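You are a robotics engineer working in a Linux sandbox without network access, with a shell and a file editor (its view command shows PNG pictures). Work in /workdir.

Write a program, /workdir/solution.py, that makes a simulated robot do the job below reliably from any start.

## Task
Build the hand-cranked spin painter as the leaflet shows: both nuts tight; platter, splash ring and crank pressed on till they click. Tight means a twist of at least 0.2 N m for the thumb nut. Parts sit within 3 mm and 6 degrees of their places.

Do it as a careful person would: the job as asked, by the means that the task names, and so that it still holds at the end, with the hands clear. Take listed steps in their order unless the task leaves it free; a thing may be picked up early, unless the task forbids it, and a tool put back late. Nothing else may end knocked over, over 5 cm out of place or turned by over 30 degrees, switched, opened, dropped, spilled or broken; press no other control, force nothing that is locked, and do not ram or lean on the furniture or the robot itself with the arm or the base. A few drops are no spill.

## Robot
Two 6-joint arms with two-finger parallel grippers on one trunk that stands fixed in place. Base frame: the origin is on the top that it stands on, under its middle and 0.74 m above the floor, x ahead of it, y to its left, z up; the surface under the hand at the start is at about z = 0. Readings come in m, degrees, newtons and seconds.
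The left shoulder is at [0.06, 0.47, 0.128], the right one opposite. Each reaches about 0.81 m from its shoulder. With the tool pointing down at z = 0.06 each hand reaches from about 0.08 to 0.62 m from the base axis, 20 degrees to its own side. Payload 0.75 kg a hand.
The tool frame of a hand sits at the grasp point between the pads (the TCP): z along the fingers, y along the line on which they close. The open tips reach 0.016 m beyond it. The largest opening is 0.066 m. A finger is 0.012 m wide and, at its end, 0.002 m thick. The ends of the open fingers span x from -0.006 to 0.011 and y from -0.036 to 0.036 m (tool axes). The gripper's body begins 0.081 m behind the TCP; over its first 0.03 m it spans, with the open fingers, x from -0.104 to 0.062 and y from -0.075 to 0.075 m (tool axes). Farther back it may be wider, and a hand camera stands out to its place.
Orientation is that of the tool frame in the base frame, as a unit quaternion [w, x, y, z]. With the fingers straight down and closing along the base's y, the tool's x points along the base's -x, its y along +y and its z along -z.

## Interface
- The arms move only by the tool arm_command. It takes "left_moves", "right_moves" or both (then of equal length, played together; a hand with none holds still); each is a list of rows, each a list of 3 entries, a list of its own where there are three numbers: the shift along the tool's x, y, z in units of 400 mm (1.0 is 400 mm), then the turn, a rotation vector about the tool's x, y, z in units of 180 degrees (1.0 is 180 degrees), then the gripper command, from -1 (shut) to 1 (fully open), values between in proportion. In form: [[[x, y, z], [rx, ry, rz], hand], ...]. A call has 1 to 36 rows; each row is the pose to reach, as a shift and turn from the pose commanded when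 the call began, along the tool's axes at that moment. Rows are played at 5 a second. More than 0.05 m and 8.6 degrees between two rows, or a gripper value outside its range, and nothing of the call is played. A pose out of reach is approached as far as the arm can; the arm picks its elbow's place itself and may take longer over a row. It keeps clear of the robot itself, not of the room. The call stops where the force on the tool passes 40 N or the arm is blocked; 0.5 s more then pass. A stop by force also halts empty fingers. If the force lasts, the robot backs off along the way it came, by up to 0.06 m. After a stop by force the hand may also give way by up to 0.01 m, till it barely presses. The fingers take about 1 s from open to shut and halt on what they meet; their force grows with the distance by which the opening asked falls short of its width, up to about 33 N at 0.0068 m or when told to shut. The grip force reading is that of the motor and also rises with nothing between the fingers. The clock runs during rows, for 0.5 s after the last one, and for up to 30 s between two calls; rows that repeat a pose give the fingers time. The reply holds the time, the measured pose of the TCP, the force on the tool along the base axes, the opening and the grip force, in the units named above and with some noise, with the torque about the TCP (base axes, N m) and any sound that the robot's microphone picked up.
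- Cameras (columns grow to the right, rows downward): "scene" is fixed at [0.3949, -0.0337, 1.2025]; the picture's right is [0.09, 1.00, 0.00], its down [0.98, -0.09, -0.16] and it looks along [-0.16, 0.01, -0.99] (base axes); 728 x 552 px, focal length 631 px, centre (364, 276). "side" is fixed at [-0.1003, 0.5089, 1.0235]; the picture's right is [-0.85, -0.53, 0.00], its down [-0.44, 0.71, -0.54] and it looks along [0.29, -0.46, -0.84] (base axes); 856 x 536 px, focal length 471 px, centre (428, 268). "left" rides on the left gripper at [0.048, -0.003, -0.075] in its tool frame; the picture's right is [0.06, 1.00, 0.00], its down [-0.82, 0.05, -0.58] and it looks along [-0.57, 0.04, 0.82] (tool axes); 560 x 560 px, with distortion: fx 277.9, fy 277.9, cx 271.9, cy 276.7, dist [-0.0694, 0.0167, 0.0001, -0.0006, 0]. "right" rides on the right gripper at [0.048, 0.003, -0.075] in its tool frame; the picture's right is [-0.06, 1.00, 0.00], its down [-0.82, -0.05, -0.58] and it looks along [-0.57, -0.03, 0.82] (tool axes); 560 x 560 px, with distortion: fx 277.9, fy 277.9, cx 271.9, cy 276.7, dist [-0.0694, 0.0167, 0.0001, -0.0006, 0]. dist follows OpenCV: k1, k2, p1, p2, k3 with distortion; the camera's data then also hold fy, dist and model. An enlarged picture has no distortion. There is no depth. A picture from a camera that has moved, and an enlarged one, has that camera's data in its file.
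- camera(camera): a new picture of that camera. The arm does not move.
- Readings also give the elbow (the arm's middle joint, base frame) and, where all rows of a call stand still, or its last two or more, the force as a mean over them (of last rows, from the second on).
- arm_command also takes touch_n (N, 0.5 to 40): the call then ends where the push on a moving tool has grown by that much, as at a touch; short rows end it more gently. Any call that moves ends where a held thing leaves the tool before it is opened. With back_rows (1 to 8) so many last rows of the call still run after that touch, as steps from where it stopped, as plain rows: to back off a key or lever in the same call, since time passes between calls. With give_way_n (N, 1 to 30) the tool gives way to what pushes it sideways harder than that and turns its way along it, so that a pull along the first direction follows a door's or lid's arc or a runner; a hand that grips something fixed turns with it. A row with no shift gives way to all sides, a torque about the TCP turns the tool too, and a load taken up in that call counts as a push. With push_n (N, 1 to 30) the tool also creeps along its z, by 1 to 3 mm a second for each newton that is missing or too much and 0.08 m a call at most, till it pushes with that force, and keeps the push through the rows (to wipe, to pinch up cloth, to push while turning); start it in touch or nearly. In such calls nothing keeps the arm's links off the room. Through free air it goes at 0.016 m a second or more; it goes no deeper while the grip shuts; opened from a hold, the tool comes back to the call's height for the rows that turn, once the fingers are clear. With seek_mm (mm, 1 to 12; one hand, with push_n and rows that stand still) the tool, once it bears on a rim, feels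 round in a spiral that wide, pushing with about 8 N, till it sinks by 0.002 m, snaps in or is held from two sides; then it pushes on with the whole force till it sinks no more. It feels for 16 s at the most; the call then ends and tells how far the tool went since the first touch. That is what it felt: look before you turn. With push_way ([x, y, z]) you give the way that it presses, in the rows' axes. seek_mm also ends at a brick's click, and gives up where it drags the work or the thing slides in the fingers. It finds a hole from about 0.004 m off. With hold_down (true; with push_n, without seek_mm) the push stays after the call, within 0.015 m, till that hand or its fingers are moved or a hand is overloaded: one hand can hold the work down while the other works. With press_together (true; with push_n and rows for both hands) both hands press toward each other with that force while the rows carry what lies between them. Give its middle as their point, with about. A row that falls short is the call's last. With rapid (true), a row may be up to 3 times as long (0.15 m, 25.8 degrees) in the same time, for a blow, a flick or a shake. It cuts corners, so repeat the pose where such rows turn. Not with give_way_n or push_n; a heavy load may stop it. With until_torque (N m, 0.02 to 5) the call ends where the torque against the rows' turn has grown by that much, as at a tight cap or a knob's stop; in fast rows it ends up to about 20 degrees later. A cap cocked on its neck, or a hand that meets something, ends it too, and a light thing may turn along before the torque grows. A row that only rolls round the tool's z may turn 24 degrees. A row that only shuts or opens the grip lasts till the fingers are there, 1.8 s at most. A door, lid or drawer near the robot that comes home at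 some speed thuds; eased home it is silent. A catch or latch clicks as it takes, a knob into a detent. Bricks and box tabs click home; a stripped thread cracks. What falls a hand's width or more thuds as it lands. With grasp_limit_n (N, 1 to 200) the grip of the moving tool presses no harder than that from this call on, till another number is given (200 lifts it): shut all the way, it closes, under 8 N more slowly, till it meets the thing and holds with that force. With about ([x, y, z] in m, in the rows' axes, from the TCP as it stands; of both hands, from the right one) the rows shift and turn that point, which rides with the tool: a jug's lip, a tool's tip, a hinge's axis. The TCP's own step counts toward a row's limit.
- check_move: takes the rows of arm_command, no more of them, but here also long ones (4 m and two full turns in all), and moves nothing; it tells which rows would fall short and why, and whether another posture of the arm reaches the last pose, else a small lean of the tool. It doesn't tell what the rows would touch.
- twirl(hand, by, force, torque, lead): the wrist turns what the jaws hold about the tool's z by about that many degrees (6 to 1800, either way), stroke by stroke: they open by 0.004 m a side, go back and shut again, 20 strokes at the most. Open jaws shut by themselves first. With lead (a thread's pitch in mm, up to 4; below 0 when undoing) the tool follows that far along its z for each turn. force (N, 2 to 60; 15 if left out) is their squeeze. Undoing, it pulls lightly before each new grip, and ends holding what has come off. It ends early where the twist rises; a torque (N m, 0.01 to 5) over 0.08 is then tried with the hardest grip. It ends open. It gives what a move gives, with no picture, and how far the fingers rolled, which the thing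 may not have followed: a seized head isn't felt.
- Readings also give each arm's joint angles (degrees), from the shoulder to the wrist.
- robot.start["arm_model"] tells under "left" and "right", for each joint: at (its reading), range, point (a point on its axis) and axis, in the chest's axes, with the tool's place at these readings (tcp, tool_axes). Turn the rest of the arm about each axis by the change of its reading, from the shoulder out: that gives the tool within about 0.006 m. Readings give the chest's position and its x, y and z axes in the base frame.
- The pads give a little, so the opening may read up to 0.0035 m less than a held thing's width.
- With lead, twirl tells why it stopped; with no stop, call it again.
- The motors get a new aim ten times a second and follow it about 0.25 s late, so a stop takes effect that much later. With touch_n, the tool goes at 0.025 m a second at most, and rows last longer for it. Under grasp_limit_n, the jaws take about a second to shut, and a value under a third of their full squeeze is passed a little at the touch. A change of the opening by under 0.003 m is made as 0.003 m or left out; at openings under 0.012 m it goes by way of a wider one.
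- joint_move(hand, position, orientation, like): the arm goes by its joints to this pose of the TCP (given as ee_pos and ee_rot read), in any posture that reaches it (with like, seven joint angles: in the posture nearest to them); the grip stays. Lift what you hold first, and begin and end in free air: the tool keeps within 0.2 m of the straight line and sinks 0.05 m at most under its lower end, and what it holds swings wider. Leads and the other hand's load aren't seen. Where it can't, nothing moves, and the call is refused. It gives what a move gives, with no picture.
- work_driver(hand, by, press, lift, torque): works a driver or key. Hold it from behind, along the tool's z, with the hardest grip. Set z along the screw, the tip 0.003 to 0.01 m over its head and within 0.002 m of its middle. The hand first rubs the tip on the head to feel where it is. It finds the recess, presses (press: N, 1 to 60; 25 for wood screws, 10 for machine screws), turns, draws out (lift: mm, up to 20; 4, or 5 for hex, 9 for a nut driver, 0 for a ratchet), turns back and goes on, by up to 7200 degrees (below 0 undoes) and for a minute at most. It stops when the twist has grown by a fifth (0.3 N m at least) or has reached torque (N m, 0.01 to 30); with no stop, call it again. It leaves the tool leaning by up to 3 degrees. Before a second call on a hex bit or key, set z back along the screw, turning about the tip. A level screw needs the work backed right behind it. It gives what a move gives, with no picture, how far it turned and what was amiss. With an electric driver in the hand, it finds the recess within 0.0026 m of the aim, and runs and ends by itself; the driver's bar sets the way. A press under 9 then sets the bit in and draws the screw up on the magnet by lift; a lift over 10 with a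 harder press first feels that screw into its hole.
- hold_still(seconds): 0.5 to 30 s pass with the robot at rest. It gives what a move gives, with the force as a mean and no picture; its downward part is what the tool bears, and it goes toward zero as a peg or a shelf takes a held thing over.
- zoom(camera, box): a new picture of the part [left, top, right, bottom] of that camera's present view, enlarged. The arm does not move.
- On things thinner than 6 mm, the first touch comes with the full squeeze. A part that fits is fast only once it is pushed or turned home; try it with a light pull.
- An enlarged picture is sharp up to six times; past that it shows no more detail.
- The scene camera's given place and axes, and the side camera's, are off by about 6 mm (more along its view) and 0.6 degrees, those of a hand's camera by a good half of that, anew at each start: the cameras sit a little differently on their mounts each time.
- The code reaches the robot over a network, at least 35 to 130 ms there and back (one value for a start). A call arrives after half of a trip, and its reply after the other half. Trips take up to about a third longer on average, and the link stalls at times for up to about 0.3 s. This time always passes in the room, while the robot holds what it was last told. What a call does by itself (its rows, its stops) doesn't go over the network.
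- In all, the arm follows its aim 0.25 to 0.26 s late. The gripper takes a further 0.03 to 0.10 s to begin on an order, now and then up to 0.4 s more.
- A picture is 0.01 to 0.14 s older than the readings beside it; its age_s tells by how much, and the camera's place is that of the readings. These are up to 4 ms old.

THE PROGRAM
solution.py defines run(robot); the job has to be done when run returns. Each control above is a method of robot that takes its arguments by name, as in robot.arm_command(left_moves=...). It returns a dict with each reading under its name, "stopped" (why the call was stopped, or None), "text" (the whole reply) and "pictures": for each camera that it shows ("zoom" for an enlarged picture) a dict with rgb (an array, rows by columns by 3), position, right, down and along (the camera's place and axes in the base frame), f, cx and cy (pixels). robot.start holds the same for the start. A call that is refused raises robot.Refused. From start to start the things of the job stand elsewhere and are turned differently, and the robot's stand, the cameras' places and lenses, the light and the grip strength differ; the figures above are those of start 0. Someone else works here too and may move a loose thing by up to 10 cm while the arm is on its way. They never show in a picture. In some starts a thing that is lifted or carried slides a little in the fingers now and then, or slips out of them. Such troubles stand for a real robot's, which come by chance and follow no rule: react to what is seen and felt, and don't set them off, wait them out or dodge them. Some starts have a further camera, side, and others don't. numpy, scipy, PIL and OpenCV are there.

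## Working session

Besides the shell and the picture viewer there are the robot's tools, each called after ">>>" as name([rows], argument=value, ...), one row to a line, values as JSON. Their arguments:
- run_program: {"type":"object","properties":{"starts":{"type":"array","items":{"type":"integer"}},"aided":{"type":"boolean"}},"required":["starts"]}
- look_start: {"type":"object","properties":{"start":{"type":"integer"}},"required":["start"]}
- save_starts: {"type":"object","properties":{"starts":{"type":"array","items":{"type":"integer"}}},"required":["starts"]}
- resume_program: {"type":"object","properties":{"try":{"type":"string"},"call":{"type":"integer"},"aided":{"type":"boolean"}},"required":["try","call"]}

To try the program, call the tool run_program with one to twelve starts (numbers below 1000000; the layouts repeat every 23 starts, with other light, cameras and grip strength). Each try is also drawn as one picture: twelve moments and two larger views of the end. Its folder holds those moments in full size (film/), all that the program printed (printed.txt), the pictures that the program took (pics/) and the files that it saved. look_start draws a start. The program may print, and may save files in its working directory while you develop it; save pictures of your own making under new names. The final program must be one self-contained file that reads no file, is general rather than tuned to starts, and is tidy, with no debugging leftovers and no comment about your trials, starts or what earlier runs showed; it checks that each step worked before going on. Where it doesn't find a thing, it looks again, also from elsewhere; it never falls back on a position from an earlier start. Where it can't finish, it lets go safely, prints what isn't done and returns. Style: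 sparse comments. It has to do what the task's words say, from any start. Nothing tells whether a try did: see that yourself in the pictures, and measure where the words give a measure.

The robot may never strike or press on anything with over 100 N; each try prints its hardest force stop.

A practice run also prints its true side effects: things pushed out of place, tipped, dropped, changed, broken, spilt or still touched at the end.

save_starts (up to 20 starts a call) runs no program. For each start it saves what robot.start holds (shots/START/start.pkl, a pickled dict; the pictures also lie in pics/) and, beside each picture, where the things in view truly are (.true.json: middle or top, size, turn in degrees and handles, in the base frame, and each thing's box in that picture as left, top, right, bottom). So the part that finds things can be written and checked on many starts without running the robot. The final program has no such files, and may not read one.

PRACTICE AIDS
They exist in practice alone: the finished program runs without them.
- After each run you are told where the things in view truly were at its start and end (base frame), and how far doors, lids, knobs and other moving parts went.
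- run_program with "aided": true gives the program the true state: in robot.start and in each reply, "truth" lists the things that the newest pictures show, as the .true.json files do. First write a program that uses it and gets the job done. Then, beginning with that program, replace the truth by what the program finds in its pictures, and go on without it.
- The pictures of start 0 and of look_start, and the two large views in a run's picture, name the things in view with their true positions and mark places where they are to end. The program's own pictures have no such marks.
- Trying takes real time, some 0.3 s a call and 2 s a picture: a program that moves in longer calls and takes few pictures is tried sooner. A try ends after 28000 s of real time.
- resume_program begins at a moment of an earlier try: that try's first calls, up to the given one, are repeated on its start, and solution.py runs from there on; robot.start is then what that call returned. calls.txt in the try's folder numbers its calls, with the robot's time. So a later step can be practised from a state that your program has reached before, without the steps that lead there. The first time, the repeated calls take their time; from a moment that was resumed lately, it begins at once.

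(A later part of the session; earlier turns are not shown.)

```bash
cd /workdir/src; cat g_room.py h_survey.py
```

```text
# ---------------------------------------------------------------- room and routes

class Part:
    def __init__(self, kind, T, score=1.0):
        self.kind, self.T, self.score, self.fitted = kind, T, score, False

    @property
    def solids(self):
        return placed(self.kind.solids, self.T)

    @property
    def footprint(self):
        return footprint(apply(self.T, self.kind.hull))

    @property
    def perched(self):
        return not self.fitted and self.kind.perched(self.T)

    @property
    def support(self):
        """The kind of rest that must be under the part for it to lie at its height, if any."""
        return STACKS.get(self.kind) if self.T[2, 3] > 4 * MM and not self.perched else None


def footprint(points):
    return cv2.convexHull((points[:, :2] / MM).astype(np.float32))


def overlap(a, b):
    return cv2.intersectConvexConvex(a, b)[0] / min(cv2.contourArea(a), cv2.contourArea(b))


class Room:
    """What stands on the table, and ways for an arm to get past it."""

    SHEET = np.mgrid[0:1, -0.21:0.211:0.015, 0:0.31:0.015].reshape(3, -1).T
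    TENT = np.r_[apply(turn(1, 30 * DEG), SHEET), apply(shift(0.305) @ turn(1, -30 * DEG), SHEET)]
    CRUISE = 0.085

    def __init__(self, arms):
        self.parts, self.leaflet, self.spread = [], None, [0.0]
        self.tried = []
        feet = [shift(*arm.shoulder[:2]) for arm in arms]
        self.feet = [[Round(50, 0, 70)], *([Round(118, 0, 15).moved(T)] for T in feet)]
        pole = Round(28, 0, 450).moved(shift(z=0.08) @ turn(1, -20 * DEG))
        self.body = hull([*sum(self.feet, []), pole, *(Round(70, 15, 110).moved(T) for T in feet)])
        self.dice = np.random.default_rng(0)

    def solids(self, *skip):
        return [solid for part in self.parts if part not in skip for solid in part.solids]

    def taken(self):
        """Footprints of the robot and the leaflet."""
        return [footprint(hull(foot)) for foot in self.feet] + [footprint(apply(self.leaflet, self.TENT))]

    def rise(self, part, T):
        """How far over a pose a part has to be to be clear of what stands in or under it."""
        points = hull(self.solids(part))
        inside = box(*np.array([part.kind.hull.min(0) - UP, part.kind.hull.max(0) + UP]) / MM).moved(T).distance(points) < 0
        return HOVER + max(0.0, points[inside, 2].max(initial=0) - T[2, 3]) * upright(T)

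    def obstacles(self, *skip):
        """Points, each with the distance to keep from it."""
        groups = [(self.body, 5 * MM)] + [(apply(part.T, part.kind.hull), 0) for part in self.parts if part not in skip]
        if self.leaflet is not None:
            groups.append((apply(self.leaflet, self.TENT), np.minimum(0.17 * self.TENT[:, 2], 14 * MM)))
        return np.concatenate([np.c_[points, np.full(len(points), pad)] for points, pad in groups])

    def clearance(self, arm, q, width, obstacles, load=()):
        """The least room, up to 3 cm, round arm, hand and load; the table is not counted."""
        shoulder, elbow, _, tool = arm.stand() @ np.array(arm.chain(q + arm.bias(q)))
        hand = placed([*HAND, *fingers(width), *load], tool)
        near = obstacles[norm(obstacles[:, :3] - tool[:3, 3]) < 0.26]
        high = obstacles[obstacles[:, 2] > 0.15]
        gaps = [(solid.distance(near[:, :3]) - near[:, 3]).min(initial=0.03) for solid in hand]
        gaps.append((FOREARM.moved(elbow).distance(high[:, :3]) - high[:, 3]).min(initial=0.03))
        gaps.append(arm.shoulder_room(q))
        # Walls may stand close beyond the shoulder, the outermost part and the leaflet.
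        side, corners = np.sign(arm.shoulder[1]), hull(hand[:len(HAND)])
        outermost = max(side * arm.shoulder[1] - 0.02, *(side * y for y in self.spread))
        walls = [outermost + 0.11 - (side * corners[:, 1]).max(),
                 max(0.112, outermost + 0.13 - side * arm.shoulder[1])
                 - (side * (apply(shoulder, UPPER_ARM.hull) - arm.shoulder)[:, 1]).max()]
        if self.leaflet is not None:
            walls.append(self.leaflet[0, 3] + 0.25 - corners[:, 0].max())
        return min(*gaps, max(min(walls), 4 * min(walls)), corners[:, 2].min() - 7 * MM)

    @staticmethod
    def via(arm, q, height, radius):
        """Joints for the tool raised to a height and, as asked or as needed, drawn in towards the shoulder."""
        T = arm.tool(q)
        T[2, 3] = max(T[2, 3], height)
        out = (T[:3, 3] - arm.shoulder) * (1, 1, 0)
        pulls = (norm(out) - radius if radius else 0) + np.arange(0, 0.3, 0.01)
        options = arm.joints(np.array([shift(*-pull * unit(out)) for pull in pulls]) @ T)
        return options[np.isfinite(options[:, 0]).argmax()]

    def route(self, arm, goal, width, load=()):
        """Waypoints from where the arm is to some joints: up, across at cruising height and down, or round about."""
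        obstacles, ends = self.obstacles(), np.array([arm.q, goal])
        tools, hand = arm.tool(ends), hull([*fingers(width), *load])
        at_ends = np.array([self.clearance(arm, q, width, obstacles, load) for q in ends])
        lows = np.array([apply(T, hand)[:, 2].min() for T in tools])

        def spare(q):
            T = arm.tool(q)
            away = T[:3, 3] - tools[:, :3, 3]
            over = apply(T, hand)[:, 2].min() - min(self.CRUISE, *(lows + 2 * (norm(away[:, :2]) - 0.025).clip(0)))
            wanted = min(18 * MM, *(at_ends - 2 * MM + 0.15 * norm(away)))
            return over + 8 * MM if over < -8 * MM else self.clearance(arm, q, width, obstacles, load) - wanted

        heights = self.CRUISE + (tools[:, 2, 3] - lows).max() + np.array([0, 0.035, 0.07, 0.11, 0.16])
        usual = [self.via(arm, q, *way) for q in ends for way in itertools.product(heights, (None, 0.45, 0.33))]
        for count, allowance in ((0, 0), (60, 0), (200, -4 * MM)):
            others = ends + self.dice.normal(size=(count, 2, 6)) * (9, 10, 13, 0, 12, 30) * DEG
            stops = [q for q in [*usual, *others.reshape(-1, 6)] if arm.allows(q) and spare(q) >= allowance]
            way = shortest_way(arm, np.array([*ends, *stops]), lambda q: spare(q) >= allowance)
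            if way is not None:
                return way
        raise Failed("there is no clear way for the arm")


def shortest_way(arm, stops, free):
    """The shortest chain of stops from the first to the second along which all joints are free, or None."""
    tips = arm.tool(stops)[:, :3, 3]
    lengths = norm(tips - tips[:, None]) + 0.08 * abs(stops - stops[:, None]).max(-1) + 0.02
    clear = functools.cache(lambda a, b: all(map(free, arm.rows([stops[b]], stops[a], 0.02))))
    for _ in range(300):
        before, chain = dijkstra(lengths, indices=0, return_predecessors=True)[1], [1]
        if before[1] < 0:
            return None
        while chain[0]:
            chain.insert(0, before[chain[0]])
        legs = [sorted(leg) for leg in zip(chain, chain[1:])]
        a, b = next((leg for leg in legs if not clear(*leg)), (0, 0))
        if a == b:
            return list(stops[chain[1:]])
        lengths[a, b] = lengths[b, a] = 0
    return None


Stance = collections.namedtuple("Stance", "cost tool hover")
Plan = collections.namedtuple("Plan", "cost part goal seat arm grip pick place")
HOVER = 0.022
SURE, LIKELY = 0.75, 0.52
LEAN = 62 * DEG


def spun(T, period):
    """All poses in which a part looks as it does at T."""
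    return T @ turn(2, np.arange(0, 2 * np.pi - 1e-3, period or 15 * DEG))


def stances(arm, tools, rise, lean=LEAN):
    """The usable ones of these tool poses, cheapest first, with the joints that hover over each."""
    tools = tools[(-tools[:, 2, 2] > np.cos(lean)) & (abs(tools[:, 2, 1]) < 0.45)]
    if not len(tools):
        return []
    q, hover = arm.joints(tools), arm.joints(shift(z=rise) @ tools)
    leans = np.arccos(np.clip(-tools[:, 2, 2], -1, 1))
    costs = (leans / (15 * DEG)) ** 2 + ((50 - hover[:, 2] / DEG).clip(0) / 14) ** 2 + (q[:, 5] / (130 * DEG)) ** 4
    usable = np.isfinite(costs) & (hover[:, 2] > 22 * DEG)
    return sorted((Stance(*s) for s in zip(costs[usable], tools[usable], hover[usable])), key=lambda s: s.cost)


def best_stance(room, arm, options, width, obstacles, bound):
    best = Stance(bound, None, None)
    for stance in options:
        if stance.cost >= best.cost:
            break
        gap = min(room.clearance(arm, q, width, obstacles) for q in (arm.joints(stance.tool), stance.hover))
        tried = sum(norm(difference(stance.tool, T) * (20, 20, 20, 1, 1, 0.5)) < 0.15 for T in room.tried)
        cost = stance.cost + (max(0.0, 10 * MM - gap) / (5 * MM)) ** 2 + 2 * tried ** 2
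        digs = stance.tool[2, 2] > -0.99 and hull(placed(fingers(width)[::2], stance.tool))[:, 2].min() < -2.5 * MM
        if gap > 1.5 * MM and cost < best.cost and not digs:
            best = stance._replace(cost=cost)
    return best if best.tool is not None else None


def pick_rise(kind, T, G):
    """How far over its grip the hand waits and looks."""
    return HOVER + max(0.0, apply(T, kind.hull)[:, 2].max() - (T @ G @ PINCH)[2, 3])


def plan_carry(room, arms, part, start, goals, seat=None, bound=40.0):
    """The cheapest arm, grip and stances for carrying a part to one of some poses, on a seat or not; or None."""
    kind, obstacles, choices, best = part.kind, room.obstacles(part), [], None
    rise, lean = (room.rise(part, goals[0]), seat.lean) if seat else (HOVER, LEAN)
    for arm, grip in itertools.product(arms, GRIPS[kind][:1] if seat else GRIPS[kind]):
        for G in grip.tools:
            places = stances(arm, goals @ G, rise, lean)
            picks = places and stances(arm, spun(start, kind.period) @ G, pick_rise(kind, start, G))
            if picks:
                choices.append((picks[0].cost + places[0].cost, arm, grip, G, picks, places))
    for least, arm, grip, G, picks, places in sorted(choices, key=lambda choice: choice[0]):
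        if least >= bound:
            break
        pick = best_stance(room, arm, picks, grip.opening, obstacles, bound - places[0].cost)
        place = pick and best_stance(room, arm, places, grip.opening, obstacles, bound - pick.cost)
        if place:
            bound = pick.cost + place.cost
            best = Plan(bound, part, place.tool @ inv(G), seat, arm, grip, pick, place)
    return best


def free_spots(room, arms, part):
    """Some places on the table with room for a part, in easy reach of one arm or of both."""
    spots = np.mgrid[0.08:room.leaflet[0, 3]:0.015, -0.33:0.331:0.015].reshape(2, -1).T
    outlines = room.taken() + [other.footprint for other in room.parts if other is not part]
    gaps = np.array([min(-cv2.pointPolygonTest(outline, tuple(spot / MM), True) for outline in outlines)
                     for spot in spots]) * MM - part.kind.radius
    spots, crowded = spots[gaps > 0.015], ((0.05 - gaps[gaps > 0.015]).clip(0) / 0.02) ** 2
    reach = np.array([((norm(spots - arm.shoulder[:2]) - 0.38) / 0.1) ** 2 for arm in arms])
    chosen = []
    for costs in (*reach, reach.sum(0)):
        few = []
        for spot in spots[np.argsort(costs + crowded)]:
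            if len(few) < 3 and all(norm(spot - other) > 0.06 for other in few):
                few.append(spot)
        chosen += few
    return chosen


def plan_relay(room, arms, part, goals, seat, bound):
    """A first carry to a free spot, from which a second one gets the part to its seat; or None."""
    best = None
    for spot in free_spots(room, arms, part):
        first = plan_carry(room, arms, part, part.T, spun(shift(*spot), 0), None, bound)
        second = first and plan_carry(room, arms, part, first.goal, goals, seat, bound - first.cost)
        if second:
            best = first._replace(cost=first.cost + second.cost)
            bound = best.cost - 0.5
    return best


def plan_turn(room, arms, part, goals, seat, bound):
    """A carry that leaves a fallen part on its side, and so that a hand can then set it upright; or None."""
    best, rest = None, inv(flat(*part.T[:2, 3], 0.0, yaw_of(part.T))) @ part.T
    if part.T[2, 2] < -0.9:
        rest = part.kind.falls[0]
    for spot in free_spots(room, arms, part):
        for T in spun(shift(*spot), 45 * DEG) @ rest:
            first = plan_carry(room, arms, part, part.T, spun(T, part.kind.period), None, bound)
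            second = first and (plan_carry(room, arms, part, T, spun(shift(*spot), 0), None, bound - first.cost)
                                or plan_carry(room, arms, part, T, goals, seat, bound - first.cost))
            if second:
                best = first._replace(cost=first.cost + second.cost)
                bound = best.cost - 0.5
    return best


# ---------------------------------------------------------------- surveying the table

class Survey:
    """Calibrates the arms and keeps track of where the parts are."""

    # Hand poses for the left arm: place, yaw, pitch and roll. The right arm mirrors them.
    HIGH_VIEWS = [(0.30, 0.30, 0.18, 30, 0, 0), (0.30, 0.28, 0.17, 120, -10, 0), (0.22, 0.12, 0.2, 40, -20, 0)]
    LOW_VIEWS = [(0.19, 0.17, 0.14, 150, 0, 15), (0.16, 0.07, 0.14, 60, 20, 0), (0.18, 0.0, 0.135, 0, -10, -12),
                 (0.28, 0.02, 0.14, 100, 0, 0), (0.32, 0.25, 0.14, -50, 5, 10)]

    def __init__(self, robot):
        self.robot = robot
        self.arms = {side: Arm(robot, side) for side in ("left", "right")}
        self.fixed = {camera: Picture(data, camera) for camera, data in robot.start["pictures"].items()
                      if camera not in self.arms}
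        self.calibration = Calibration(self.arms, self.fixed)
        self.room = Room(self.arms.values())
        self.tones, self.active, self.upset, self.missed = {}, None, set(), []

    @property
    def work(self):
        return [part for part in self.room.parts if part.fitted]

    def part(self, kind):
        parts = [part for part in self.room.parts if part.kind is kind]
        return max(parts, key=lambda part: (part.fitted, part.score), default=None)

    def relief(self, *skip):
        return Relief([part for part in self.room.parts if part not in skip
                       and (part.fitted or part.score > LIKELY and not part.perched)])

    def go(self, arm, goal, width=None, load=(), by=None):
        if not reachable(goal):
            raise Failed("a pose is out of reach")
        if self.active not in (None, arm):
            self.park()
        self.active = arm
        grip = None if width is None else arm.opening(width)
        stops = [goal] if by is None or not reachable(by) else [by, goal]
        reply = arm.travel(self.room.route(arm, stops[0], max(arm.width, width or 0), load) + stops[1:], grip)
        if reply["stopped"] or norm(arm.tool()[:3, 3] - arm.tool(goal)[:3, 3]) > 0.025:
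            arm.adrift = True
            raise Failed("the arm did not get where it was sent")

    @staticmethod
    def parked(arm):
        return arm.joints(tool_pose((0.36, 0.88 * arm.shoulder[1], 0.24), 0))

    def park(self):
        if self.active:
            self.go(self.active, self.parked(self.active), Arm.OPEN)
            self.active = None

    def fixed_view(self, camera, box=None):
        if box is None:
            data = self.robot.camera(camera=camera)["pictures"][camera]
        else:
            data = self.robot.zoom(camera=camera, box=[int(b) for b in box])["pictures"]["zoom"]
        picture = Picture(data, camera)
        picture.T, picture.table = self.calibration.pose(picture), self.tones.get(camera)
        picture.masks = placed([solid for arm in self.arms.values() for solid in arm.solids()], inv(picture.T))
        return picture

    def overview(self):
        """Whole and enlarged views of the work area from the fixed cameras."""
        pictures = [self.fixed_view(camera) for camera in self.fixed]
        area = np.mgrid[-0.05:0.66:0.03, -0.62:0.56:0.03, 0:1].reshape(3, -1).T
        for whole in list(pictures):
            uv = whole.project(area)
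            uv = uv[whole.inside(uv)]
            low, size = uv.min(0), np.ptp(uv, axis=0)
            count = 3 if whole.source == "scene" else 2
            for corner in itertools.product(np.linspace(0, 1 - 1.2 / count, count), repeat=2):
                tile = low + size * corner, low + size * np.add(corner, 1.2 / count)
                if np.all((uv > tile[0]) & (uv < tile[1]), 1).mean() > 0.04:
                    pictures.append(self.fixed_view(whole.source, np.concatenate(tile)))
        return pictures

    def hand_view(self, arm, target=None, radius=0.0):
        """A picture from the hand's camera, enlarged to this radius round a target."""
        box = None
        if target is not None:
            whole = arm.lens
            whole.T = arm.camera()
            half = np.clip(whole.f * radius / norm(target - whole.eye), whole.size[0] / 12, whole.size[0] / 2)
            middle = np.clip(whole.project(target), half, whole.size - half)
            box = *(middle - half), *(middle + half)
        picture = arm.look(box)
        picture.table = self.tones.get(arm.side)
        return picture

    def tour(self, arm, views):
        side, pictures = np.sign(arm.shoulder[1]), []
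        for x, y, z, yaw, pitch, roll in views:
            T = tool_pose((x, side * y, z), -side * yaw * DEG, pitch * DEG) @ turn(0, side * roll * DEG)
            q = arm.joints(T)
            if reachable(q) and self.room.clearance(arm, q, Arm.OPEN, self.room.obstacles()) > 0.02:
                with contextlib.suppress(Failed):
                    self.go(arm, q, Arm.OPEN)
                    arm.play([arm.aim])
                    pictures.append(self.hand_view(arm))
        return pictures

    def calibrate(self, pictures):
        for picture in pictures:
            self.calibration.add(picture)
        agreed = self.calibration.solve()
        for picture in pictures:
            picture.T = self.calibration.pose(picture)
        return agreed

    def set_tones(self, pictures):
        for source in {picture.source for picture in pictures} - set(self.tones):
            self.tones[source] = np.median([table_tone(picture) for picture in pictures if picture.source == source
                                            and picture.f < 1.2 * min(p.f for p in pictures if p.source == source)], 0)
        for picture in pictures:
            picture.table = self.tones[picture.source]

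    def prepare(self):
        for arm in self.arms.values():
            arm.travel([self.parked(arm)], 1.0)
        pictures = self.overview()
        self.set_tones(pictures)
        self.calibrate(pictures)
        self.room.leaflet = find_leaflet(pictures[:len(self.fixed)])
        for arm, views in itertools.product(self.arms.values(), (self.HIGH_VIEWS, self.LOW_VIEWS)):
            toured = self.tour(arm, views)
            agreed = self.calibrate(toured)
            pictures += toured
        self.park()
        if min(agreed.values()) < 4:
            raise Failed("the arms could not be calibrated")
        for picture in pictures:
            picture.T = self.calibration.pose(picture)
        self.set_tones(pictures)
        self.calibration.views.clear()
        self.take_stock(pictures, [*KIT, WASHER_REST])
        self.search(KIT)
        if any(self.part(kind) is None for kind in (BASE, BRIDGE)):
            raise Failed("the base or the bridge plate is not found")
        self.part(BASE).fitted = True
        if self.part(BRIDGE).support:
            self.room.parts.append(Part(BRIDGE_REST, shift(z=-self.part(BRIDGE).T[2, 3]) @ self.part(BRIDGE).T, 9.0))

    def stacked(self, a, b):
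        """Whether one of two parts may lie on or in the other."""
        return a.kind is not b.kind and any(
            under.kind is STACKS.get(part.kind) or part.perched or part.kind in self.upset and under.kind is RING
            for part, under in ((a, b), (b, a)))

    def take_stock(self, pictures, kinds):
        """Adds the parts that these pictures show; where two claim one spot, the larger and surer one stays."""
        screens = [solid for part in self.work for solid in part.solids]
        relief = self.relief(*(part for part in self.room.parts if part.kind in self.upset and not part.fitted))
        plate = self.part(BRIDGE)
        hints = {kind: [plate.T @ shift(x * MM, 0, 8 * MM) for x in range(-150, 151, 20) if abs(x - SMALL) > 15]
                 for kind in self.upset & {COLLAR, WASHER} if plate}  # These are as white as the plate.
        seen = ranked([s for picture in pictures for s in sightings(picture, kinds, self.upset, screens, relief, hints)])
        seen = [Part(*s) for s in seen if s[2] > 0.42]
        for part, missed in itertools.product(seen, self.missed):
            part.score *= 0.55 if part.kind is missed.kind and norm((part.T - missed.T)[:3, 3]) < 15 * MM else 1.0
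        claims = sorted(self.room.parts + seen, key=lambda part: (not part.fitted, -part.score * part.kind.radius ** 0.2))
        taken, kept = self.room.taken(), []
        for part in claims:
            outline = part.footprint
            if not part.fitted:
                if any(overlap(outline, other) > 0.6 for other in taken) or any(
                        overlap(outline, theirs) > (0.05 if part.kind is other.kind else 0.3)
                        for other, theirs in kept if not self.stacked(part, other)):
                    continue
                if part.support and part.kind is not BRIDGE and not any(
                        other.kind is part.support and overlap(outline, other.footprint) > 0.5 for other in claims):
                    continue
            kept.append((part, outline))
        self.room.parts = [part for part, _ in kept]
        self.room.spread += [part.T[1, 3] for part in self.room.parts if part.score > SURE]

    def outlooks(self):
        """Pictures of the table from ever more places."""
        self.park()
        yield self.overview()
        for arm in self.arms.values():
            yield self.tour(arm, [(0.3, 0.16, 0.24, 0, 0, 0)]) + self.overview()
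        for arm, bearing in itertools.product(self.arms.values(), range(-25, 110, 32)):
            ahead = np.array([np.cos(bearing * DEG), -np.sin(bearing * DEG)])
            yield self.tour(arm, [(*(abs(arm.shoulder[:2]) + out * ahead), 0.2, bearing, pitch, 0)
                                  for out, pitch in ((0.28, -35), (0.44, -10))])

    def search(self, wanted, sure=SURE):
        """Looks until so many parts of each kind are known with some certainty."""
        def missing():
            return [kind for kind, count in wanted.items()
                    if sum(part.kind is kind and part.score > sure for part in self.room.parts) < count]

        outlooks = self.outlooks()
        while missing() and (pictures := next(outlooks, None)) is not None:
            self.take_stock(pictures, [*missing(), WASHER_REST])
```

```bash
cd /workdir/src; cat i_hands.py
```

```text
# ---------------------------------------------------------------- handling parts

def equivalent(kind, goal, T):
    """The pose nearest to T in which a part looks as it does at the goal."""
    D = inv(goal) @ T
    angle = np.arctan2(D[1, 0] - D[0, 1], D[0, 0] + D[1, 1])
    return goal @ turn(2, angle - wrap(angle, kind.period) if kind.period else angle)


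def excess(kind, T, goal):
    """How far the highest point of a part at T stands over where it would at the goal."""
    return (apply(T, kind.hull) - apply(equivalent(kind, goal, T), kind.hull))[:, 2].max()


class Handling(Survey):
    """Takes parts, carries them and lets them go."""

    def __init__(self, robot):
        super().__init__(robot)
        self.held = self.hold = self.grip = self.pinch = None
        self.origins = {}

    @property
    def carried(self):
        """The pose of the part in the hand."""
        return self.active.tool() @ self.hold

    def close_up(self, kind, T, margin):
        points = apply(T, kind.hull)
        middle = (points.min(0) + points.max(0)) / 2
        return self.hand_view(self.active, middle, norm(points - middle).max() + margin)

    def forget(self, part):
        self.room.parts.remove(part)
        self.missed.append(part)

    def recognise(self, part):
        """The pose of a loose part as seen from close by, or None."""
        kind, others, upset, relief = part.kind, self.room.solids(part), part.kind in self.upset, self.relief(part)
        picture = self.close_up(kind, part.T, 12 * MM)
        depth = 3 * MM * (picture.T[2, 2] > -0.6)
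        best = first = judge(kind, part.T, picture, 8 * MM, others, depth)

        def merit(fit):
            T, edges, colour = fit
            return edges * (colour > 0.2 or edges > 0.6) + 0.1 * (fit is first) + 0.1 * relief.allows(kind, T)

        if best[1] < (0.7 if upset else 0.55):
            poses = list(lookalikes(kind, part.T, picture))
            poses += relief.perches(kind, poses, picture.eye) if upset else []
            best = max([best, *(judge(kind, T, picture, 6 * MM, others, depth) for T in poses)], key=merit)
        if upset and best[1] < 0.6:
            poses = [best[0], *tumbled(kind, part.T, self.hand_view(self.active))]
            freer = rummage(kind, poses, picture, others, self.room.dice)
        else:
            freer = judge(kind, best[0], picture, 3 * MM, others, 6 * MM, 10 * DEG * upset)
        T, edges, colour = freer if freer[1] > best[1] + (0.03 if kind.perched(best[0]) else 0.12) else best
        dbg('inspect', kind.name, pose(T), '%.2f %.2f' % (edges, colour), 'perched %s' % relief.allows(kind, T) if kind.perched(T) else '')
        least = 0.7 if colour < 0.2 else 0.42 if relief.allows(kind, T) else 0.6
        return T if edges > least and not relief.mimics(kind, T, picture.eye) else None

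    def inspect(self, part):
        """Measures a loose part; one that isn't there is forgotten."""
        kind, T = part.kind, self.recognise(part)
        if T is None:
            self.forget(part)
            raise Failed(f"the {kind.name} was not where it had been seen")
        T = equivalent(kind, T, part.T)
        change = norm(difference(T, part.T) * (0, 0, 20, 1, 1, 0.5))
        part.T, part.score = T, max(part.score, 1.0)
        if change > 0.2:
            part.score = 2.5
            raise Failed(f"the {kind.name} lies otherwise than it had seemed")

    def approach(self, point, at, within=0.6 * MM):
        """Lowers a frame on the tool to a point in ever shorter steps, on a slant that turns no joint back."""
        arm, outward = self.active, self.active.outward(point)
        for attempt in range(3):
            slant = 0.15 * outward - 0.1 * np.sign(arm.slack[0]) * np.cross(UP, outward)
            if attempt:
                arm.glide(point + 12 * MM * (UP + slant), at)
            for _ in range(14):
                height = (arm.tool() @ at)[2, 3] - point[2]
                if height > 3.5 * MM and arm.force[2] > 9:
                    raise Failed("the hand met something on its way down")
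                if height < 0.8 * MM or height < 3.5 * MM and arm.force[2] > 5:
                    break
                height = max(0.0, height - np.clip(0.4 * height, 2.2 * MM, 20 * MM))
                arm.glide(point + height * UP + min(height, 15 * MM) * slant, at)
                dbg('   approach', ((arm.tool() @ at)[:3, 3] - point) / MM, arm.force)
            if norm((arm.tool() @ at)[:2, 3] - point[:2]) < within:
                break

    def lower(self, point, step, force=4.0):
        """Lowers the held part to a point, or until it bears on something."""
        arm, free = self.active, np.clip(self.active.force[2], -1, 2)
        for _ in range(int(abs(self.carried[2, 3] - point[2]) / step) + 5):
            height = self.carried[2, 3] - point[2]
            if height < 0.6 * MM or arm.force[2] > free + force:
                break
            arm.glide(point + max(0.0, height - step) * UP, self.hold)
            dbg('   lower', (self.carried[:3, 3] - point) / MM, arm.force)

    def lift(self, height):
        arm = self.active
        top = (arm.tool() @ PINCH)[:3, 3] + height * UP
        if arm.force[2] > 5 or arm.adrift:
            arm.relax()
        try:
            arm.glide(top, PINCH)
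        except Failed:
            arm.travel([self.room.via(arm, arm.q, arm.tool()[2, 3] + height, None)])

    def take(self, plan):
        arm, part = plan.arm, plan.part
        kind, G = part.kind, inv(part.T) @ plan.pick.tool
        rise = pick_rise(kind, part.T, G)
        self.go(arm, plan.pick.hover, plan.grip.opening)
        self.inspect(part)
        if norm(difference(part.T @ G, arm.tool())[3:]) > 2 * DEG:
            self.go(arm, arm.joints(shift(z=rise) @ part.T @ G))
        self.approach((part.T @ G @ PINCH)[:3, 3], PINCH, 1.5 * MM)
        arm.play([arm.aim] * 3, -1.0, grasp_limit_n=plan.grip.force)
        dbg('grasp width', arm.width, plan.grip.width, arm.reply[arm.side + '_grasp_force'])
        if not plan.grip.fits(arm.width):
            arm.play([arm.aim] * 2, arm.opening(min(arm.width + 12 * MM, Arm.OPEN)))
            self.forget(part)
            raise Failed(f"the fingers missed the {kind.name}")
        self.room.parts.remove(part)
        self.held, self.grip, self.hold = part, plan.grip, inv(arm.tool()) @ part.T
        self.pinch = (G @ PINCH)[:3, 3]
        if not part.perched:
            self.origins[kind] = part.T
        if plan.grip.squares:
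            normal = self.hold[:3, abs(self.hold[1, :3]).argmax()]
            self.hold = nudge(PINCH, [0, 0, 0, *np.cross(normal, [0, np.sign(normal[1]), 0])]) @ self.hold
        self.hold[1, 3] -= apply(self.hold, self.pinch)[1]
        self.lift(max(rise, self.room.rise(part, part.T)))
        if not self.feel():
            raise Failed(f"the {kind.name} is not seen in the fingers")

    def feel(self):
        """Measures how the part lies in the fingers, and tells whether the picture showed it."""
        arm, kind = self.active, self.held.kind
        if not self.grip.fits(arm.width):
            raise Failed(f"the {kind.name} has left the fingers")
        picture = self.close_up(kind, self.carried, 8 * MM)
        tool, fits = arm.tool(picture.joints), []
        pivot = frame(tool[:3, :3], apply(tool @ self.hold, self.pinch))
        spin = 3 * DEG * (kind.period > 0)
        for slide, swing in ((2 * MM, 3 * DEG), (5 * MM, 8 * DEG), (10 * MM, 20 * DEG)):
            spread = [slide, 2 * MM, slide, 3 * DEG, swing, spin]
            fits.append(match(kind.solids, tool @ self.hold, picture, spread, pivot))
            if fits[-1][1] > 0.6:
                break
        T, score = max(fits, key=lambda fit: fit[1] - 0.1 * (fit is not fits[0]))
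        dbg('feel', kind.name, six(difference(inv(tool) @ T, self.hold)), '%.2f' % score, 'width', arm.width)
        seen = score > (0.35 if T is fits[0][0] else 0.48)
        if seen:
            self.hold = inv(tool) @ T
        return seen

    def carry(self, goal, tool, rise, within):
        """Brings the held part down over a pose, with the tool about as planned. Returns that pose."""
        arm, kind = self.active, self.held.kind
        for k in range(4):
            goal = equivalent(kind, goal, tool @ self.hold)
            off = difference(shift(z=rise) @ goal, self.carried)
            dbg('   carry', six(off))
            if k and norm(off[3:]) < within:
                break
            hover = shift(z=rise) @ goal @ inv(self.hold)
            higher = shift(*12 * MM * (UP + 0.15 * arm.outward(goal[:3, 3]))) @ hover
            self.go(arm, arm.joints(hover), load=placed(kind.solids, self.hold), by=arm.joints(higher))
            self.feel()
        return goal

    def release(self, T, rise):
        arm, part = self.active, self.held
        arm.play([arm.aim] * 2, arm.opening(self.grip.opening))
        part.T, self.held = T, None
        self.room.parts.append(part)
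        self.lift(rise)

    def set_down(self, goal, tool):
        goal = self.carry(goal, tool, HOVER, 2 * DEG)
        self.approach(goal[:3, 3] + 3 * MM * UP, self.hold, 3 * MM)
        self.lower(goal[:3, 3] - MM * UP, 2.5 * MM, 2.5)
        goal[:2, 3] = self.carried[:2, 3]
        self.release(goal, pick_rise(self.held.kind, goal, inv(self.hold)))

    def free_hand(self):
        """Lifts the hand clear, and puts what it still holds back where it was, or on a free spot."""
        arm, part, room = self.active, self.held, self.room
        if part or arm and arm.tool()[2, 3] < 0.15:
            self.lift(room.rise(part, self.carried) if part else HOVER)
        if not part or arm.width < 0.8 * MM:
            self.held = None
            return None
        with contextlib.suppress(Failed):
            self.feel()
        spots = [flat(*spot, 0.0, yaw_of(self.carried)) for spot in free_spots(room, [arm], part)]
        origin = [self.origins.get(part.kind, part.T)]
        for T in origin * (origin[0] is part.T and not part.perched) + spots + origin:
            options = stances(arm, spun(T, part.kind.period) @ inv(self.hold), HOVER)
            if stance := best_stance(room, arm, options, self.grip.opening, room.obstacles(), 60):
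                return self.set_down(T, stance.tool)
        raise Failed(f"there is no place to put the {part.kind.name} down")
```

```bash
cd /workdir/src; cat j_build.py
```

```text
# ---------------------------------------------------------------- building

HUB = shift(0.3 * MM, 0, PINCH[2, 3])


def likeliest(misses, play):
    """The best place to try for a hole, from where it was expected, after these places have failed."""
    spots = np.mgrid[-3:3.1:0.25, -3:3.1:0.25, 0:1].reshape(3, -1).T * MM
    belief = np.exp(-norm(spots) / (0.6 * MM))
    for miss in misses:
        belief *= 1.03 - np.exp(-(norm((spots - miss)[:, :2]) / play) ** 4)
    return spots[(np.exp(-(norm(spots[:, None] - spots) / (0.9 * play)) ** 2) @ belief).argmax()]


class Workshop(Handling):
    """Fits the parts one by one."""

    ATTEMPTS = 12

    def __init__(self, robot):
        super().__init__(robot)
        self.tried_seat, self.fastened = None, set()

    def work_solids(self):
        return placed([solid for part in self.work for solid in part.solids], inv(self.part(BASE).T))

    def covers(self):
        """What may hide the work: loose parts, and the one that is in the hand or may be on its seat by now."""
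        loose, seat = self.room.solids(*self.work), self.tried_seat
        if self.held:
            return loose + placed(self.held.kind.solids, self.carried)
        return loose + (placed(seat.kind.solids, self.goal(seat)) if seat else [])

    def move_work(self, T):
        """Notes that the base, with all that is on it, stands at this pose."""
        D = T @ inv(self.part(BASE).T)
        for part in self.work:
            part.T = D @ part.T

    def goal(self, seat):
        base, host = self.part(BASE), self.part(seat.host)
        T = base.T @ seat.at
        T[:2, 3] = (host.T @ seat.at if seat.host in (BASE, BRIDGE) else host.T)[:2, 3]
        if seat.kind is CANVAS:
            T[:3, :3] = host.T[:3, :3]
        if seat.kind in MESHES:
            other = self.part(MESHES[seat.kind])
            phase = wrap(yaw_of(other.T) - yaw_of(base.T), other.kind.period) / other.kind.period
            T = T @ turn(2, np.pi + (0.5 - phase) * seat.kind.period)
        return T

    def find_work(self):
        """Looks for the base far and wide, with the fixed camera."""
        base, solids, covers = self.part(BASE), self.work_solids(), self.covers()
        uv = self.fixed["scene"].project(base.T[:3, 3])
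        low = np.clip(uv - 160, 0, self.fixed["scene"].size - 320)
        picture = self.fixed_view("scene", (*low, *(low + 320)))
        starts = [search(solids, base.T @ turn(2, yaw), picture, shift(*base.T[:3, 3]), np.array([0.12, 0.12, 0, 0, 0, 0]))[0]
                  for yaw in np.arange(-40, 41, 5) * DEG]
        fits = [match(solids, T, picture, [8 * MM, 8 * MM, 0, 0, 0, 4 * DEG], others=placed(covers, T @ inv(base.T)))
                for T in [base.T, *starts]]
        T, score = max(fits, key=lambda fit: fit[1] - 0.05 * (fit is not fits[0]))
        dbg('find_work', six(difference(T, base.T)), '%.2f %.2f' % (score, fits[0][1]))
        if score > 0.4:
            self.move_work(T)

    def track(self, seat, least=0.0):
        """Measures where the work stands now, for it slides easily. A smaller move than `least` is ignored."""
        picture, fits, base = self.hand_view(self.active), [], self.part(BASE)
        pivot, others = shift(*self.goal(seat)[:3, 3]), self.covers()
        for reach, swing in ((6 * MM, 1.5 * DEG), (25 * MM, 6 * DEG)):
            fits.append(match(self.work_solids(), base.T, picture, [reach, reach, 0, 0, 0, swing], pivot, others))
            if fits[-1][1] > 0.55:
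                break
        T, score = max(fits, key=lambda fit: fit[1])
        if score < 0.4:
            raise Failed("the base was not where it had been seen")
        if norm(difference(T @ inv(base.T) @ pivot, pivot)[:3]) >= least:
            self.move_work(T)

    def sight(self, seat):
        """Measures the pin or rim that takes this seat's part."""
        self.track(seat)
        if seat.kind is BRIDGE:
            return
        host, board = self.part(seat.host), seat.host in (BASE, BRIDGE)
        mouth = self.goal(seat)[:3, 3] + seat.depth * UP
        pegs = [solid for solid in host.kind.solids[board:] if norm((host.T @ solid.at)[:2, 3] - mouth[:2]) < 3 * MM]
        picture = self.hand_view(self.active, mouth, 20 * MM + host.kind.radius * (seat.host in (PLATTER, TUB)))
        swing = 0 if board else min(host.kind.period / 2, 45 * DEG if seat.kind is CANVAS else 4 * DEG)
        T, score = match(pegs, host.T, picture, [2.5 * MM, 2.5 * MM, 0, 0, 0, swing], others=self.room.solids(host))
        dbg('sight', six(difference(T, host.T)), '%.2f' % score)
        if score < 0.35:
            raise Failed(f"the place of the {seat.kind.name} is not seen")
        if seat.host is BASE:
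            self.move_work(T)
        else:
            host.T = T
        if seat.kind in MESHES:
            other = self.part(MESHES[seat.kind])
            other.T = match(other.kind.solids, other.T, self.close_up(other.kind, other.T, 5 * MM),
                            [MM, MM, 0, 0, 0, other.kind.period / 2], others=self.room.solids(other))[0]

    def upright(self, goal):
        """The tool's pose that holds the part where it is, but turned as at the goal."""
        return frame(goal[:3, :3], self.carried[:3, 3]) @ inv(self.hold)

    def wiggle(self, goal, size):
        """Works the held part to and fro in several directions, bearing down lightly."""
        arm, kind, middle = self.active, self.held.kind, shift(*self.carried[:3, 3])
        outward = arm.outward(middle[:3, 3])
        sway = 2.5 * MM / kind.radius * (kind.period > 0)
        strokes = [np.r_[4 * MM * np.cos(a) * outward + 6 * MM * np.sin(a) * np.cross(UP, outward), 0, 0, sway * s]
                   for a, s in zip(np.array([0, 90, 45, 135]) * DEG, (0, 0, 1, -1))]
        steps = [size * k * stroke for stroke in strokes for k in (1, 1, -1, -1, 1, 1, -1, -1)] + [np.zeros(6)]
        q = arm.joints(np.array([nudge(middle, step) @ self.upright(goal) for step in steps]))
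        arm.play(arm.rows(arm.lead(q, 0) + arm.give(self.hold, -4.5 * UP), arm.aim))

    def sink(self, goal, height):
        """Slides the held part down to a height over its seat, wiggling it where it catches."""
        for size in (0, 0.8, 1.0, 1.3, 1.0, 1.5):
            if size:
                self.wiggle(goal, size)
                dbg('wiggled', size, six(difference(self.carried, goal)), self.active.force)
            self.lower(np.r_[self.carried[:2, 3], goal[2, 3] + height], 4 * MM, 4 + 3 * size)
            self.feel()
            dbg('sunk', '%.1f' % (height / MM), six(difference(self.carried, goal)), '%.1f' % (excess(self.held.kind, self.carried, goal) / MM - height / MM), self.active.force)
            if excess(self.held.kind, self.carried, goal) < height + 2.8 * MM:
                return
        raise Failed(f"the {self.held.kind.name} does not go down")

    def enter(self, seat, tool):
        """Sets the held part on its pin, trying elsewhere where it meets the rim. Returns the pose to go on to."""
        kind, misses = seat.kind, []
        leeway = (0.6 if kind.radius > 0.06 else 1.2) * DEG
        goal = self.carry(self.goal(seat), tool, self.room.rise(self.held, self.goal(seat)), leeway)
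        for attempt in range(8):
            if kind is not TUB:  # The tub hides the work from the camera.
                self.track(seat, (0.7 if attempt else 1.2) * MM)
            goal = equivalent(kind, self.goal(seat), goal)
            aim = goal[:3, 3] + likeliest(misses, seat.play)
            self.approach(aim + (seat.depth + 2 * MM) * UP, self.hold, 0.8 * MM)
            for wiggling in (False, True):
                if wiggling:
                    self.wiggle(goal, 0.8)
                    aim[:2] = self.carried[:2, 3]
                self.lower(aim + max(seat.depth - 4.5 * MM, MM) * UP, 2.2 * MM, 3.0)
                self.feel()
                height = excess(kind, self.carried, goal)
                dbg('peck' + 'W' * wiggling, (aim - goal[:3, 3])[:2] / MM, six(difference(self.carried, goal)), '%.1f' % ((height - seat.depth) / MM), self.active.force)
                if height < max(seat.depth - 2.4 * MM, 4 * MM):
                    return goal
                if not wiggling:
                    misses.append(self.carried[:3, 3] - goal[:3, 3])
                if kind is RING or height > seat.depth + (1.2 if attempt else -0.5) * MM:
                    break
            self.lift(11 * MM)
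            self.feel()
            if norm(difference(goal, self.carried)[3:]) > 1.3 * leeway:
                goal = self.carry(goal, tool, seat.depth + 14 * MM, leeway)
        raise Failed(f"the {kind.name} does not go on")

    def press(self, joints):
        """Bears down ever harder, in the posture that `joints` gives, until something clicks."""
        arm = self.active
        arm.sounds.clear()
        for force in (6, 10, 14, 18, 22, 26, 30, 33, 36, 46):
            reply = arm.play(np.linspace(arm.aim, arm.bear(joints(), PINCH, -force * UP), 4)[1:])
            dbg('   press', force, (arm.tool() @ PINCH)[:3, 3] / MM, arm.force, arm.width)
            if reply["stopped"] or arm.sounds:
                break
        arm.relax()
        return bool(arm.sounds)

    def stand_over(self, T, period, tools, rise, opening, skip=()):
        """Brings the better placed hand over a pose, ready to take one of these tool poses on it."""
        room, best = self.room, (Stance(60, None, None), None)
        for arm, G in itertools.product(self.arms.values(), tools):
            options = stances(arm, spun(T, period) @ G, rise)
            if stance := best_stance(room, arm, options, opening, room.obstacles(*skip), best[0].cost):
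                best = stance, arm
        stance, arm = best
        if arm is None:
            raise Failed("no hand can get there")
        room.tried.append(stance.tool)
        self.go(arm, stance.hover, opening)

    def press_ring(self, seat, ring):
        """The ring only snaps under a push through its middle, so the open fingers wedge into its opening."""
        top, middle = shift(z=RING.height) @ flat(*ring.T[:3, 3], yaw_of(self.part(CANVAS).T)), shift(2.5 * MM)
        self.stand_over(top, CANVAS.period, [tool_pose((0, 0, 0), 0) @ inv(middle)], 35 * MM, Arm.OPEN, [ring])
        arm = self.active
        ring.T, score = match(RING.solids, ring.T, self.close_up(RING, ring.T, 10 * MM), [4 * MM, 4 * MM, 0, 0, 0, 0])
        if score < 0.4:
            raise Failed("the splash ring is not seen on the tub")
        point = ring.T[:3, 3] + RING.height * UP
        self.approach(point, middle, MM)
        for depth in np.arange(2, 12, 2) * MM:
            if arm.force[2] < 5:
                arm.glide(point - depth * UP, middle)
                dbg('   down', ((arm.tool() @ middle)[:3, 3] - point) / MM, arm.force, arm.width)
        clicked = arm.force[2] > 3 and self.press(lambda: arm.q)
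        arm.play([arm.aim] * 2, arm.opening(Arm.OPEN - 7 * MM))
        self.lift(45 * MM)
        return clicked

    def regrip(self, nut, hub):
        """Opens, turns the hand back as far as it goes and takes the nut again. Returns the wrist's own drag."""
        arm = self.active
        arm.play([arm.aim], arm.opening(GRIPS[NUT][0].opening))
        arm.anchor()
        arm.roll(-140 * DEG, 22 * DEG)
        drag = -arm.twist
        T, score = match(NUT.solids, nut.T, self.close_up(NUT, nut.T, 6 * MM), [6 * MM, 6 * MM, 2 * MM, 0, 0, 15 * DEG])
        dbg('nut', pose(T), '%.2f' % score, 'hub', (arm.tool() @ hub)[:3, 3] / MM, '%.2f' % arm.twist)
        if score < 0.3:
            raise Failed("the thumb nut is not seen on its post")
        self.move_work(shift(*(T - nut.T)[:2, 3]) @ self.part(BASE).T)
        nut.T, point = T, np.r_[T[:2, 3], 66 * MM]
        if np.any(abs((arm.tool() @ hub)[:3, 3] - point) > np.array([1.2, 1.2, 2]) * MM):
            arm.glide(point + 8 * MM * UP, hub)
            self.approach(point, hub, MM)
        arm.play([arm.lead(arm.q, 0)] * 3, -1.0, grasp_limit_n=200)
        dbg('  gripped', (arm.tool() @ hub)[:3, 3] / MM, arm.width, '%.2f' % arm.twist, arm.force)
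        if not GRIPS[NUT][0].fits(arm.width):
            raise Failed("the fingers missed the thumb nut")
        return drag

    def tighten(self, enough):
        """Turns on, a little at a time, and returns the greatest twist that the wrist gave."""
        arm, twists = self.active, [0.0]
        while len(twists) < 11 and np.mean(twists[-2:]) < enough and arm.aim[5] < 160 * DEG:
            arm.roll(arm.aim[5] + 4 * DEG, 22 * DEG)
            twists.append(arm.twist)
        arm.roll(arm.q[5], 22 * DEG)
        dbg('tighten', np.array(twists), arm.width)
        return np.convolve(twists, (0.5, 0.5)).max()

    def screw(self, seat, nut):
        """Runs the nut down its post stroke by stroke, and tightens it."""
        arm, grip, drags, borne = self.active, GRIPS[NUT][0], [], None
        if (arm.tool() @ PINCH)[2, 3] > nut.T[2, 3] + NUT.height:
            self.stand_over(nut.T, 0, [tool_pose((0, 0, 3 * MM), 0) @ inv(HUB)], HOVER, grip.opening, [nut])
            arm = self.active
        for _ in range(18):
            drags.append(self.regrip(nut, HUB if borne is None else shift(MM) @ HUB))
            if borne is None:
                start = arm.q[5]
                borne = [] if arm.roll(155 * DEG, 12 * DEG, until_torque=0.12)["stopped"] else None
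                nut.T = shift(z=-1.25 * MM * (arm.q[5] - start) / (2 * np.pi)) @ nut.T
                dbg('stroke', '%.0f %.2f' % ((arm.q[5] - start) / DEG, arm.twist), arm.force, arm.width)
                continue
            drag = max(0.05, np.median(drags))
            borne.append(self.tighten(drag + 0.32) - drag)
            if max(borne) > (0.29 if len(borne) < 3 else 0.23):
                break
            if borne[-1] < 0.1:
                borne = None
        arm.play([arm.aim] * 2, arm.opening(grip.opening))
        self.lift(HOVER + NUT.height)
        return max(borne or [0]) > 0.23

    def spot(self, seat):
        """Looks for a part on or over a seat. Returns its pose and how well the picture agrees."""
        kind = seat.kind
        self.track(seat)
        goal, others = self.goal(seat), [solid for part in self.work for solid in part.solids]
        tilt, spin = 3 * DEG * (kind.radius > 0.035), min(kind.period / 2, 15 * DEG if kind is not PLATTER else 45 * DEG)
        picture = self.close_up(kind, shift(z=seat.depth / 2) @ goal, 10 * MM + seat.depth / 2)
        fits = []
        for height in np.arange(0, seat.depth + 3 * MM, 8 * MM):
            fits.append(match(kind.solids, shift(z=height) @ goal, picture, [MM, MM, 5 * MM, tilt, tilt, spin], others=others))
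            if fits[0][1] > 0.6:
                break
        T, score = max(fits, key=lambda fit: fit[1] - 0.08 * (fit is not fits[0]))
        dbg('check', kind.name, six(difference(T, equivalent(kind, goal, T))), '%.2f %.2f' % (score, colour_share(kind, T, picture, others)), 'excess %.1f' % (excess(kind, T, goal) / MM))
        return T, score * (colour_share(kind, T, picture, others) > 0.2)

    def seated(self, seat, looking=False):
        """The part that is on a seat's pin, if any; looks from other sides where the first view leaves doubt."""
        kind, goal, grip, views = seat.kind, self.goal(seat), GRIPS[seat.kind][0], []
        self.room.parts = [part for part in self.room.parts if part.fitted or part.kind is not kind
                           or norm(part.T[:2, 3] - goal[:2, 3]) > 15 * MM and part.T[2, 3] < 30 * MM]
        for k in range(3):
            if k or not looking:
                rise = pick_rise(kind, goal, grip.tools[0]) + seat.depth
                self.stand_over(goal, seat.period, grip.tools, rise, grip.opening)
            views.append(self.spot(seat))
            if views[-1][1] > 0.55:
                break
        T, score = max(views, key=lambda view: view[1])
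        if score > 0.45:
            self.room.parts.append(Part(kind, T, 2.0))
            return self.room.parts[-1]
        return None

    def examine(self, part):
        """Takes a close look at a part that seems to lie so that no hand can take it."""
        points = apply(part.T, part.kind.hull)
        over = shift(*points.mean(0)[:2], points[:, 2].max() + HOVER)
        self.stand_over(over, 0, [tool_pose((0, 0, 0), 0, lean * DEG) @ inv(PINCH) for lean in (0, 20, 40)], HOVER, Arm.OPEN)
        self.inspect(part)

    def plan(self, seat, stray=None):
        """The next carry: straight to the seat, or by way of a free spot where that spares an awkward reach."""
        room, arms, goals = self.room, self.arms.values(), spun(self.goal(seat), seat.period)
        fitted = sum(part.kind is seat.kind for part in self.work)
        self.search({seat.kind: fitted + 1}, LIKELY)
        loose = [part for part in room.parts if part.kind is seat.kind and not part.fitted]
        loose = sorted(loose, key=lambda part: -part.score)[:KIT[seat.kind] - fitted]
        loose = [stray] if stray else [part for part in loose if part.score > SURE] or loose
        plans = [plan for part in loose if (plan := plan_carry(room, arms, part, part.T, goals, seat))]
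        best = min(plans, key=lambda plan: plan.cost, default=None)
        bound = best.cost - (25 if seat.kind in (WASHER, BRIDGE) else 4) if best else 60
        if bound > 0:
            best = next(filter(None, (plan_relay(room, arms, part, goals, seat, bound) for part in loose)), best)
        if best is None or best.cost > 34:
            bound = 80 if best is None else best.cost
            fallen = [part for part in loose if not upright(part.T)]
            best = next(filter(None, (plan_turn(room, arms, part, goals, seat, bound) for part in fallen)), best)
        if best is None and loose:
            self.examine(loose[0])
        if best is None:
            raise Failed(f"no hand can bring the {seat.kind.name}" if loose else f"the {seat.kind.name} is not found")
        dbg('plan', seat.kind.name, pose(best.part.T), 'direct' if best.seat else 'relay ' + pose(best.goal), best.arm.side, '%.1f %.1f %.1f' % (best.cost, best.pick.cost, best.place.cost), (best.arm.joints(best.pick.tool) / DEG).round(), (best.arm.joints(best.place.tool) / DEG).round())
        room.tried += [best.pick.tool, best.place.tool]
        return best

    def bring(self, seat, stray):
        """Fetches a part, or takes the one that is caught over the seat, and slides it home."""
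        kind = seat.kind
        for _ in range(4):
            if (plan := self.plan(seat, stray)).seat:
                break
            self.take(plan)
            self.set_down(plan.goal, plan.place.tool)
        else:
            raise Failed(f"the {kind.name} cannot be brought into reach")
        if norm(plan.part.T[:2, 3] - self.goal(seat)[:2, 3]) > 15 * MM:
            self.go(plan.arm, plan.place.hover, plan.grip.opening)
            self.sight(seat)
        self.take(plan)
        self.tried_seat = seat
        goal = self.enter(seat, plan.place.tool)
        if kind not in (NUT, RING):
            self.sink(goal, MM + max(0.0, 2 * MM - plan.grip.height))
        if kind in (PLATTER, CRANK) and self.press(lambda: plan.arm.joints(self.upright(goal))):
            self.fastened.add(seat)
        self.release(self.carried if kind is NUT else goal, self.room.rise(plan.part, goal))

    def home(self, seat, part):
        """Whether a part is as far on as it gets before it is screwed or wedged down."""
        off = difference(part.T, equivalent(part.kind, self.goal(seat), part.T))
        if part.kind is NUT:
            return off[2] < 10 * MM
        pressed = part.kind not in (PLATTER, CRANK) or seat in self.fastened
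        return seat in self.fastened or pressed and excess(part.kind, part.T, self.goal(seat)) < 2.6 * MM

    def fit(self, seat):
        kind = seat.kind
        part = self.seated(seat) if self.tried_seat is seat else None
        if not (part and self.home(seat, part)):
            self.bring(seat, part)
            part = self.seated(seat, looking=True)
            if not (part and self.home(seat, part)):
                raise Failed(f"the {kind.name} is not on its seat")
        if kind in (NUT, RING) and seat not in self.fastened:
            if not (self.screw if kind is NUT else self.press_ring)(seat, part):
                raise Failed(f"the {kind.name} is not fast")
            self.fastened.add(seat)
            part = self.seated(seat, looking=True)
            if not part or excess(kind, part.T, self.goal(seat)) > 2.6 * MM:
                self.fastened.remove(seat)
                raise Failed(f"the {kind.name} is not all the way down")
        part.T, part.fitted = flat(*part.T[:2, 3], self.goal(seat)[2, 3], yaw_of(part.T)), True
        self.tried_seat = None

    def regroup(self, seat):
        """After a step has failed: frees the hand, steps back and takes stock again."""
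        self.upset.add(seat.kind)
        self.free_hand()
        self.park()
        self.find_work()
        for part in self.room.parts:
            part.score = max(0.85 * part.score, *(1.05 * level * (part.score > level) for level in (SURE, LIKELY)))
        self.room.parts = [part for part in self.room.parts if part.fitted or part.score > 0.3]
        self.take_stock(self.overview(), [*{later.kind for later in SEATS[SEATS.index(seat):]}, WASHER_REST])

    def persist(self, seat):
        self.room.tried = []
        for attempt in range(self.ATTEMPTS):
            try:
                if attempt:
                    self.regroup(seat)
                return self.fit(seat)
            except (*TROUBLES, self.robot.Refused) as trouble:
                dbg('TROUBLE', trouble, '' if isinstance(trouble, Failed) else traceback.format_exc())
                print(f"{seat.kind.name}: {trouble}")
        raise Failed(f"the {seat.kind.name} could not be fitted")

    def withdraw(self):
        """Puts down what the hand still holds and takes the arm clear of the work."""
        for _ in range(3):
            with contextlib.suppress(*TROUBLES, self.robot.Refused):
                self.free_hand()
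                return self.park()
        print("The hand could not be taken clear.")
```

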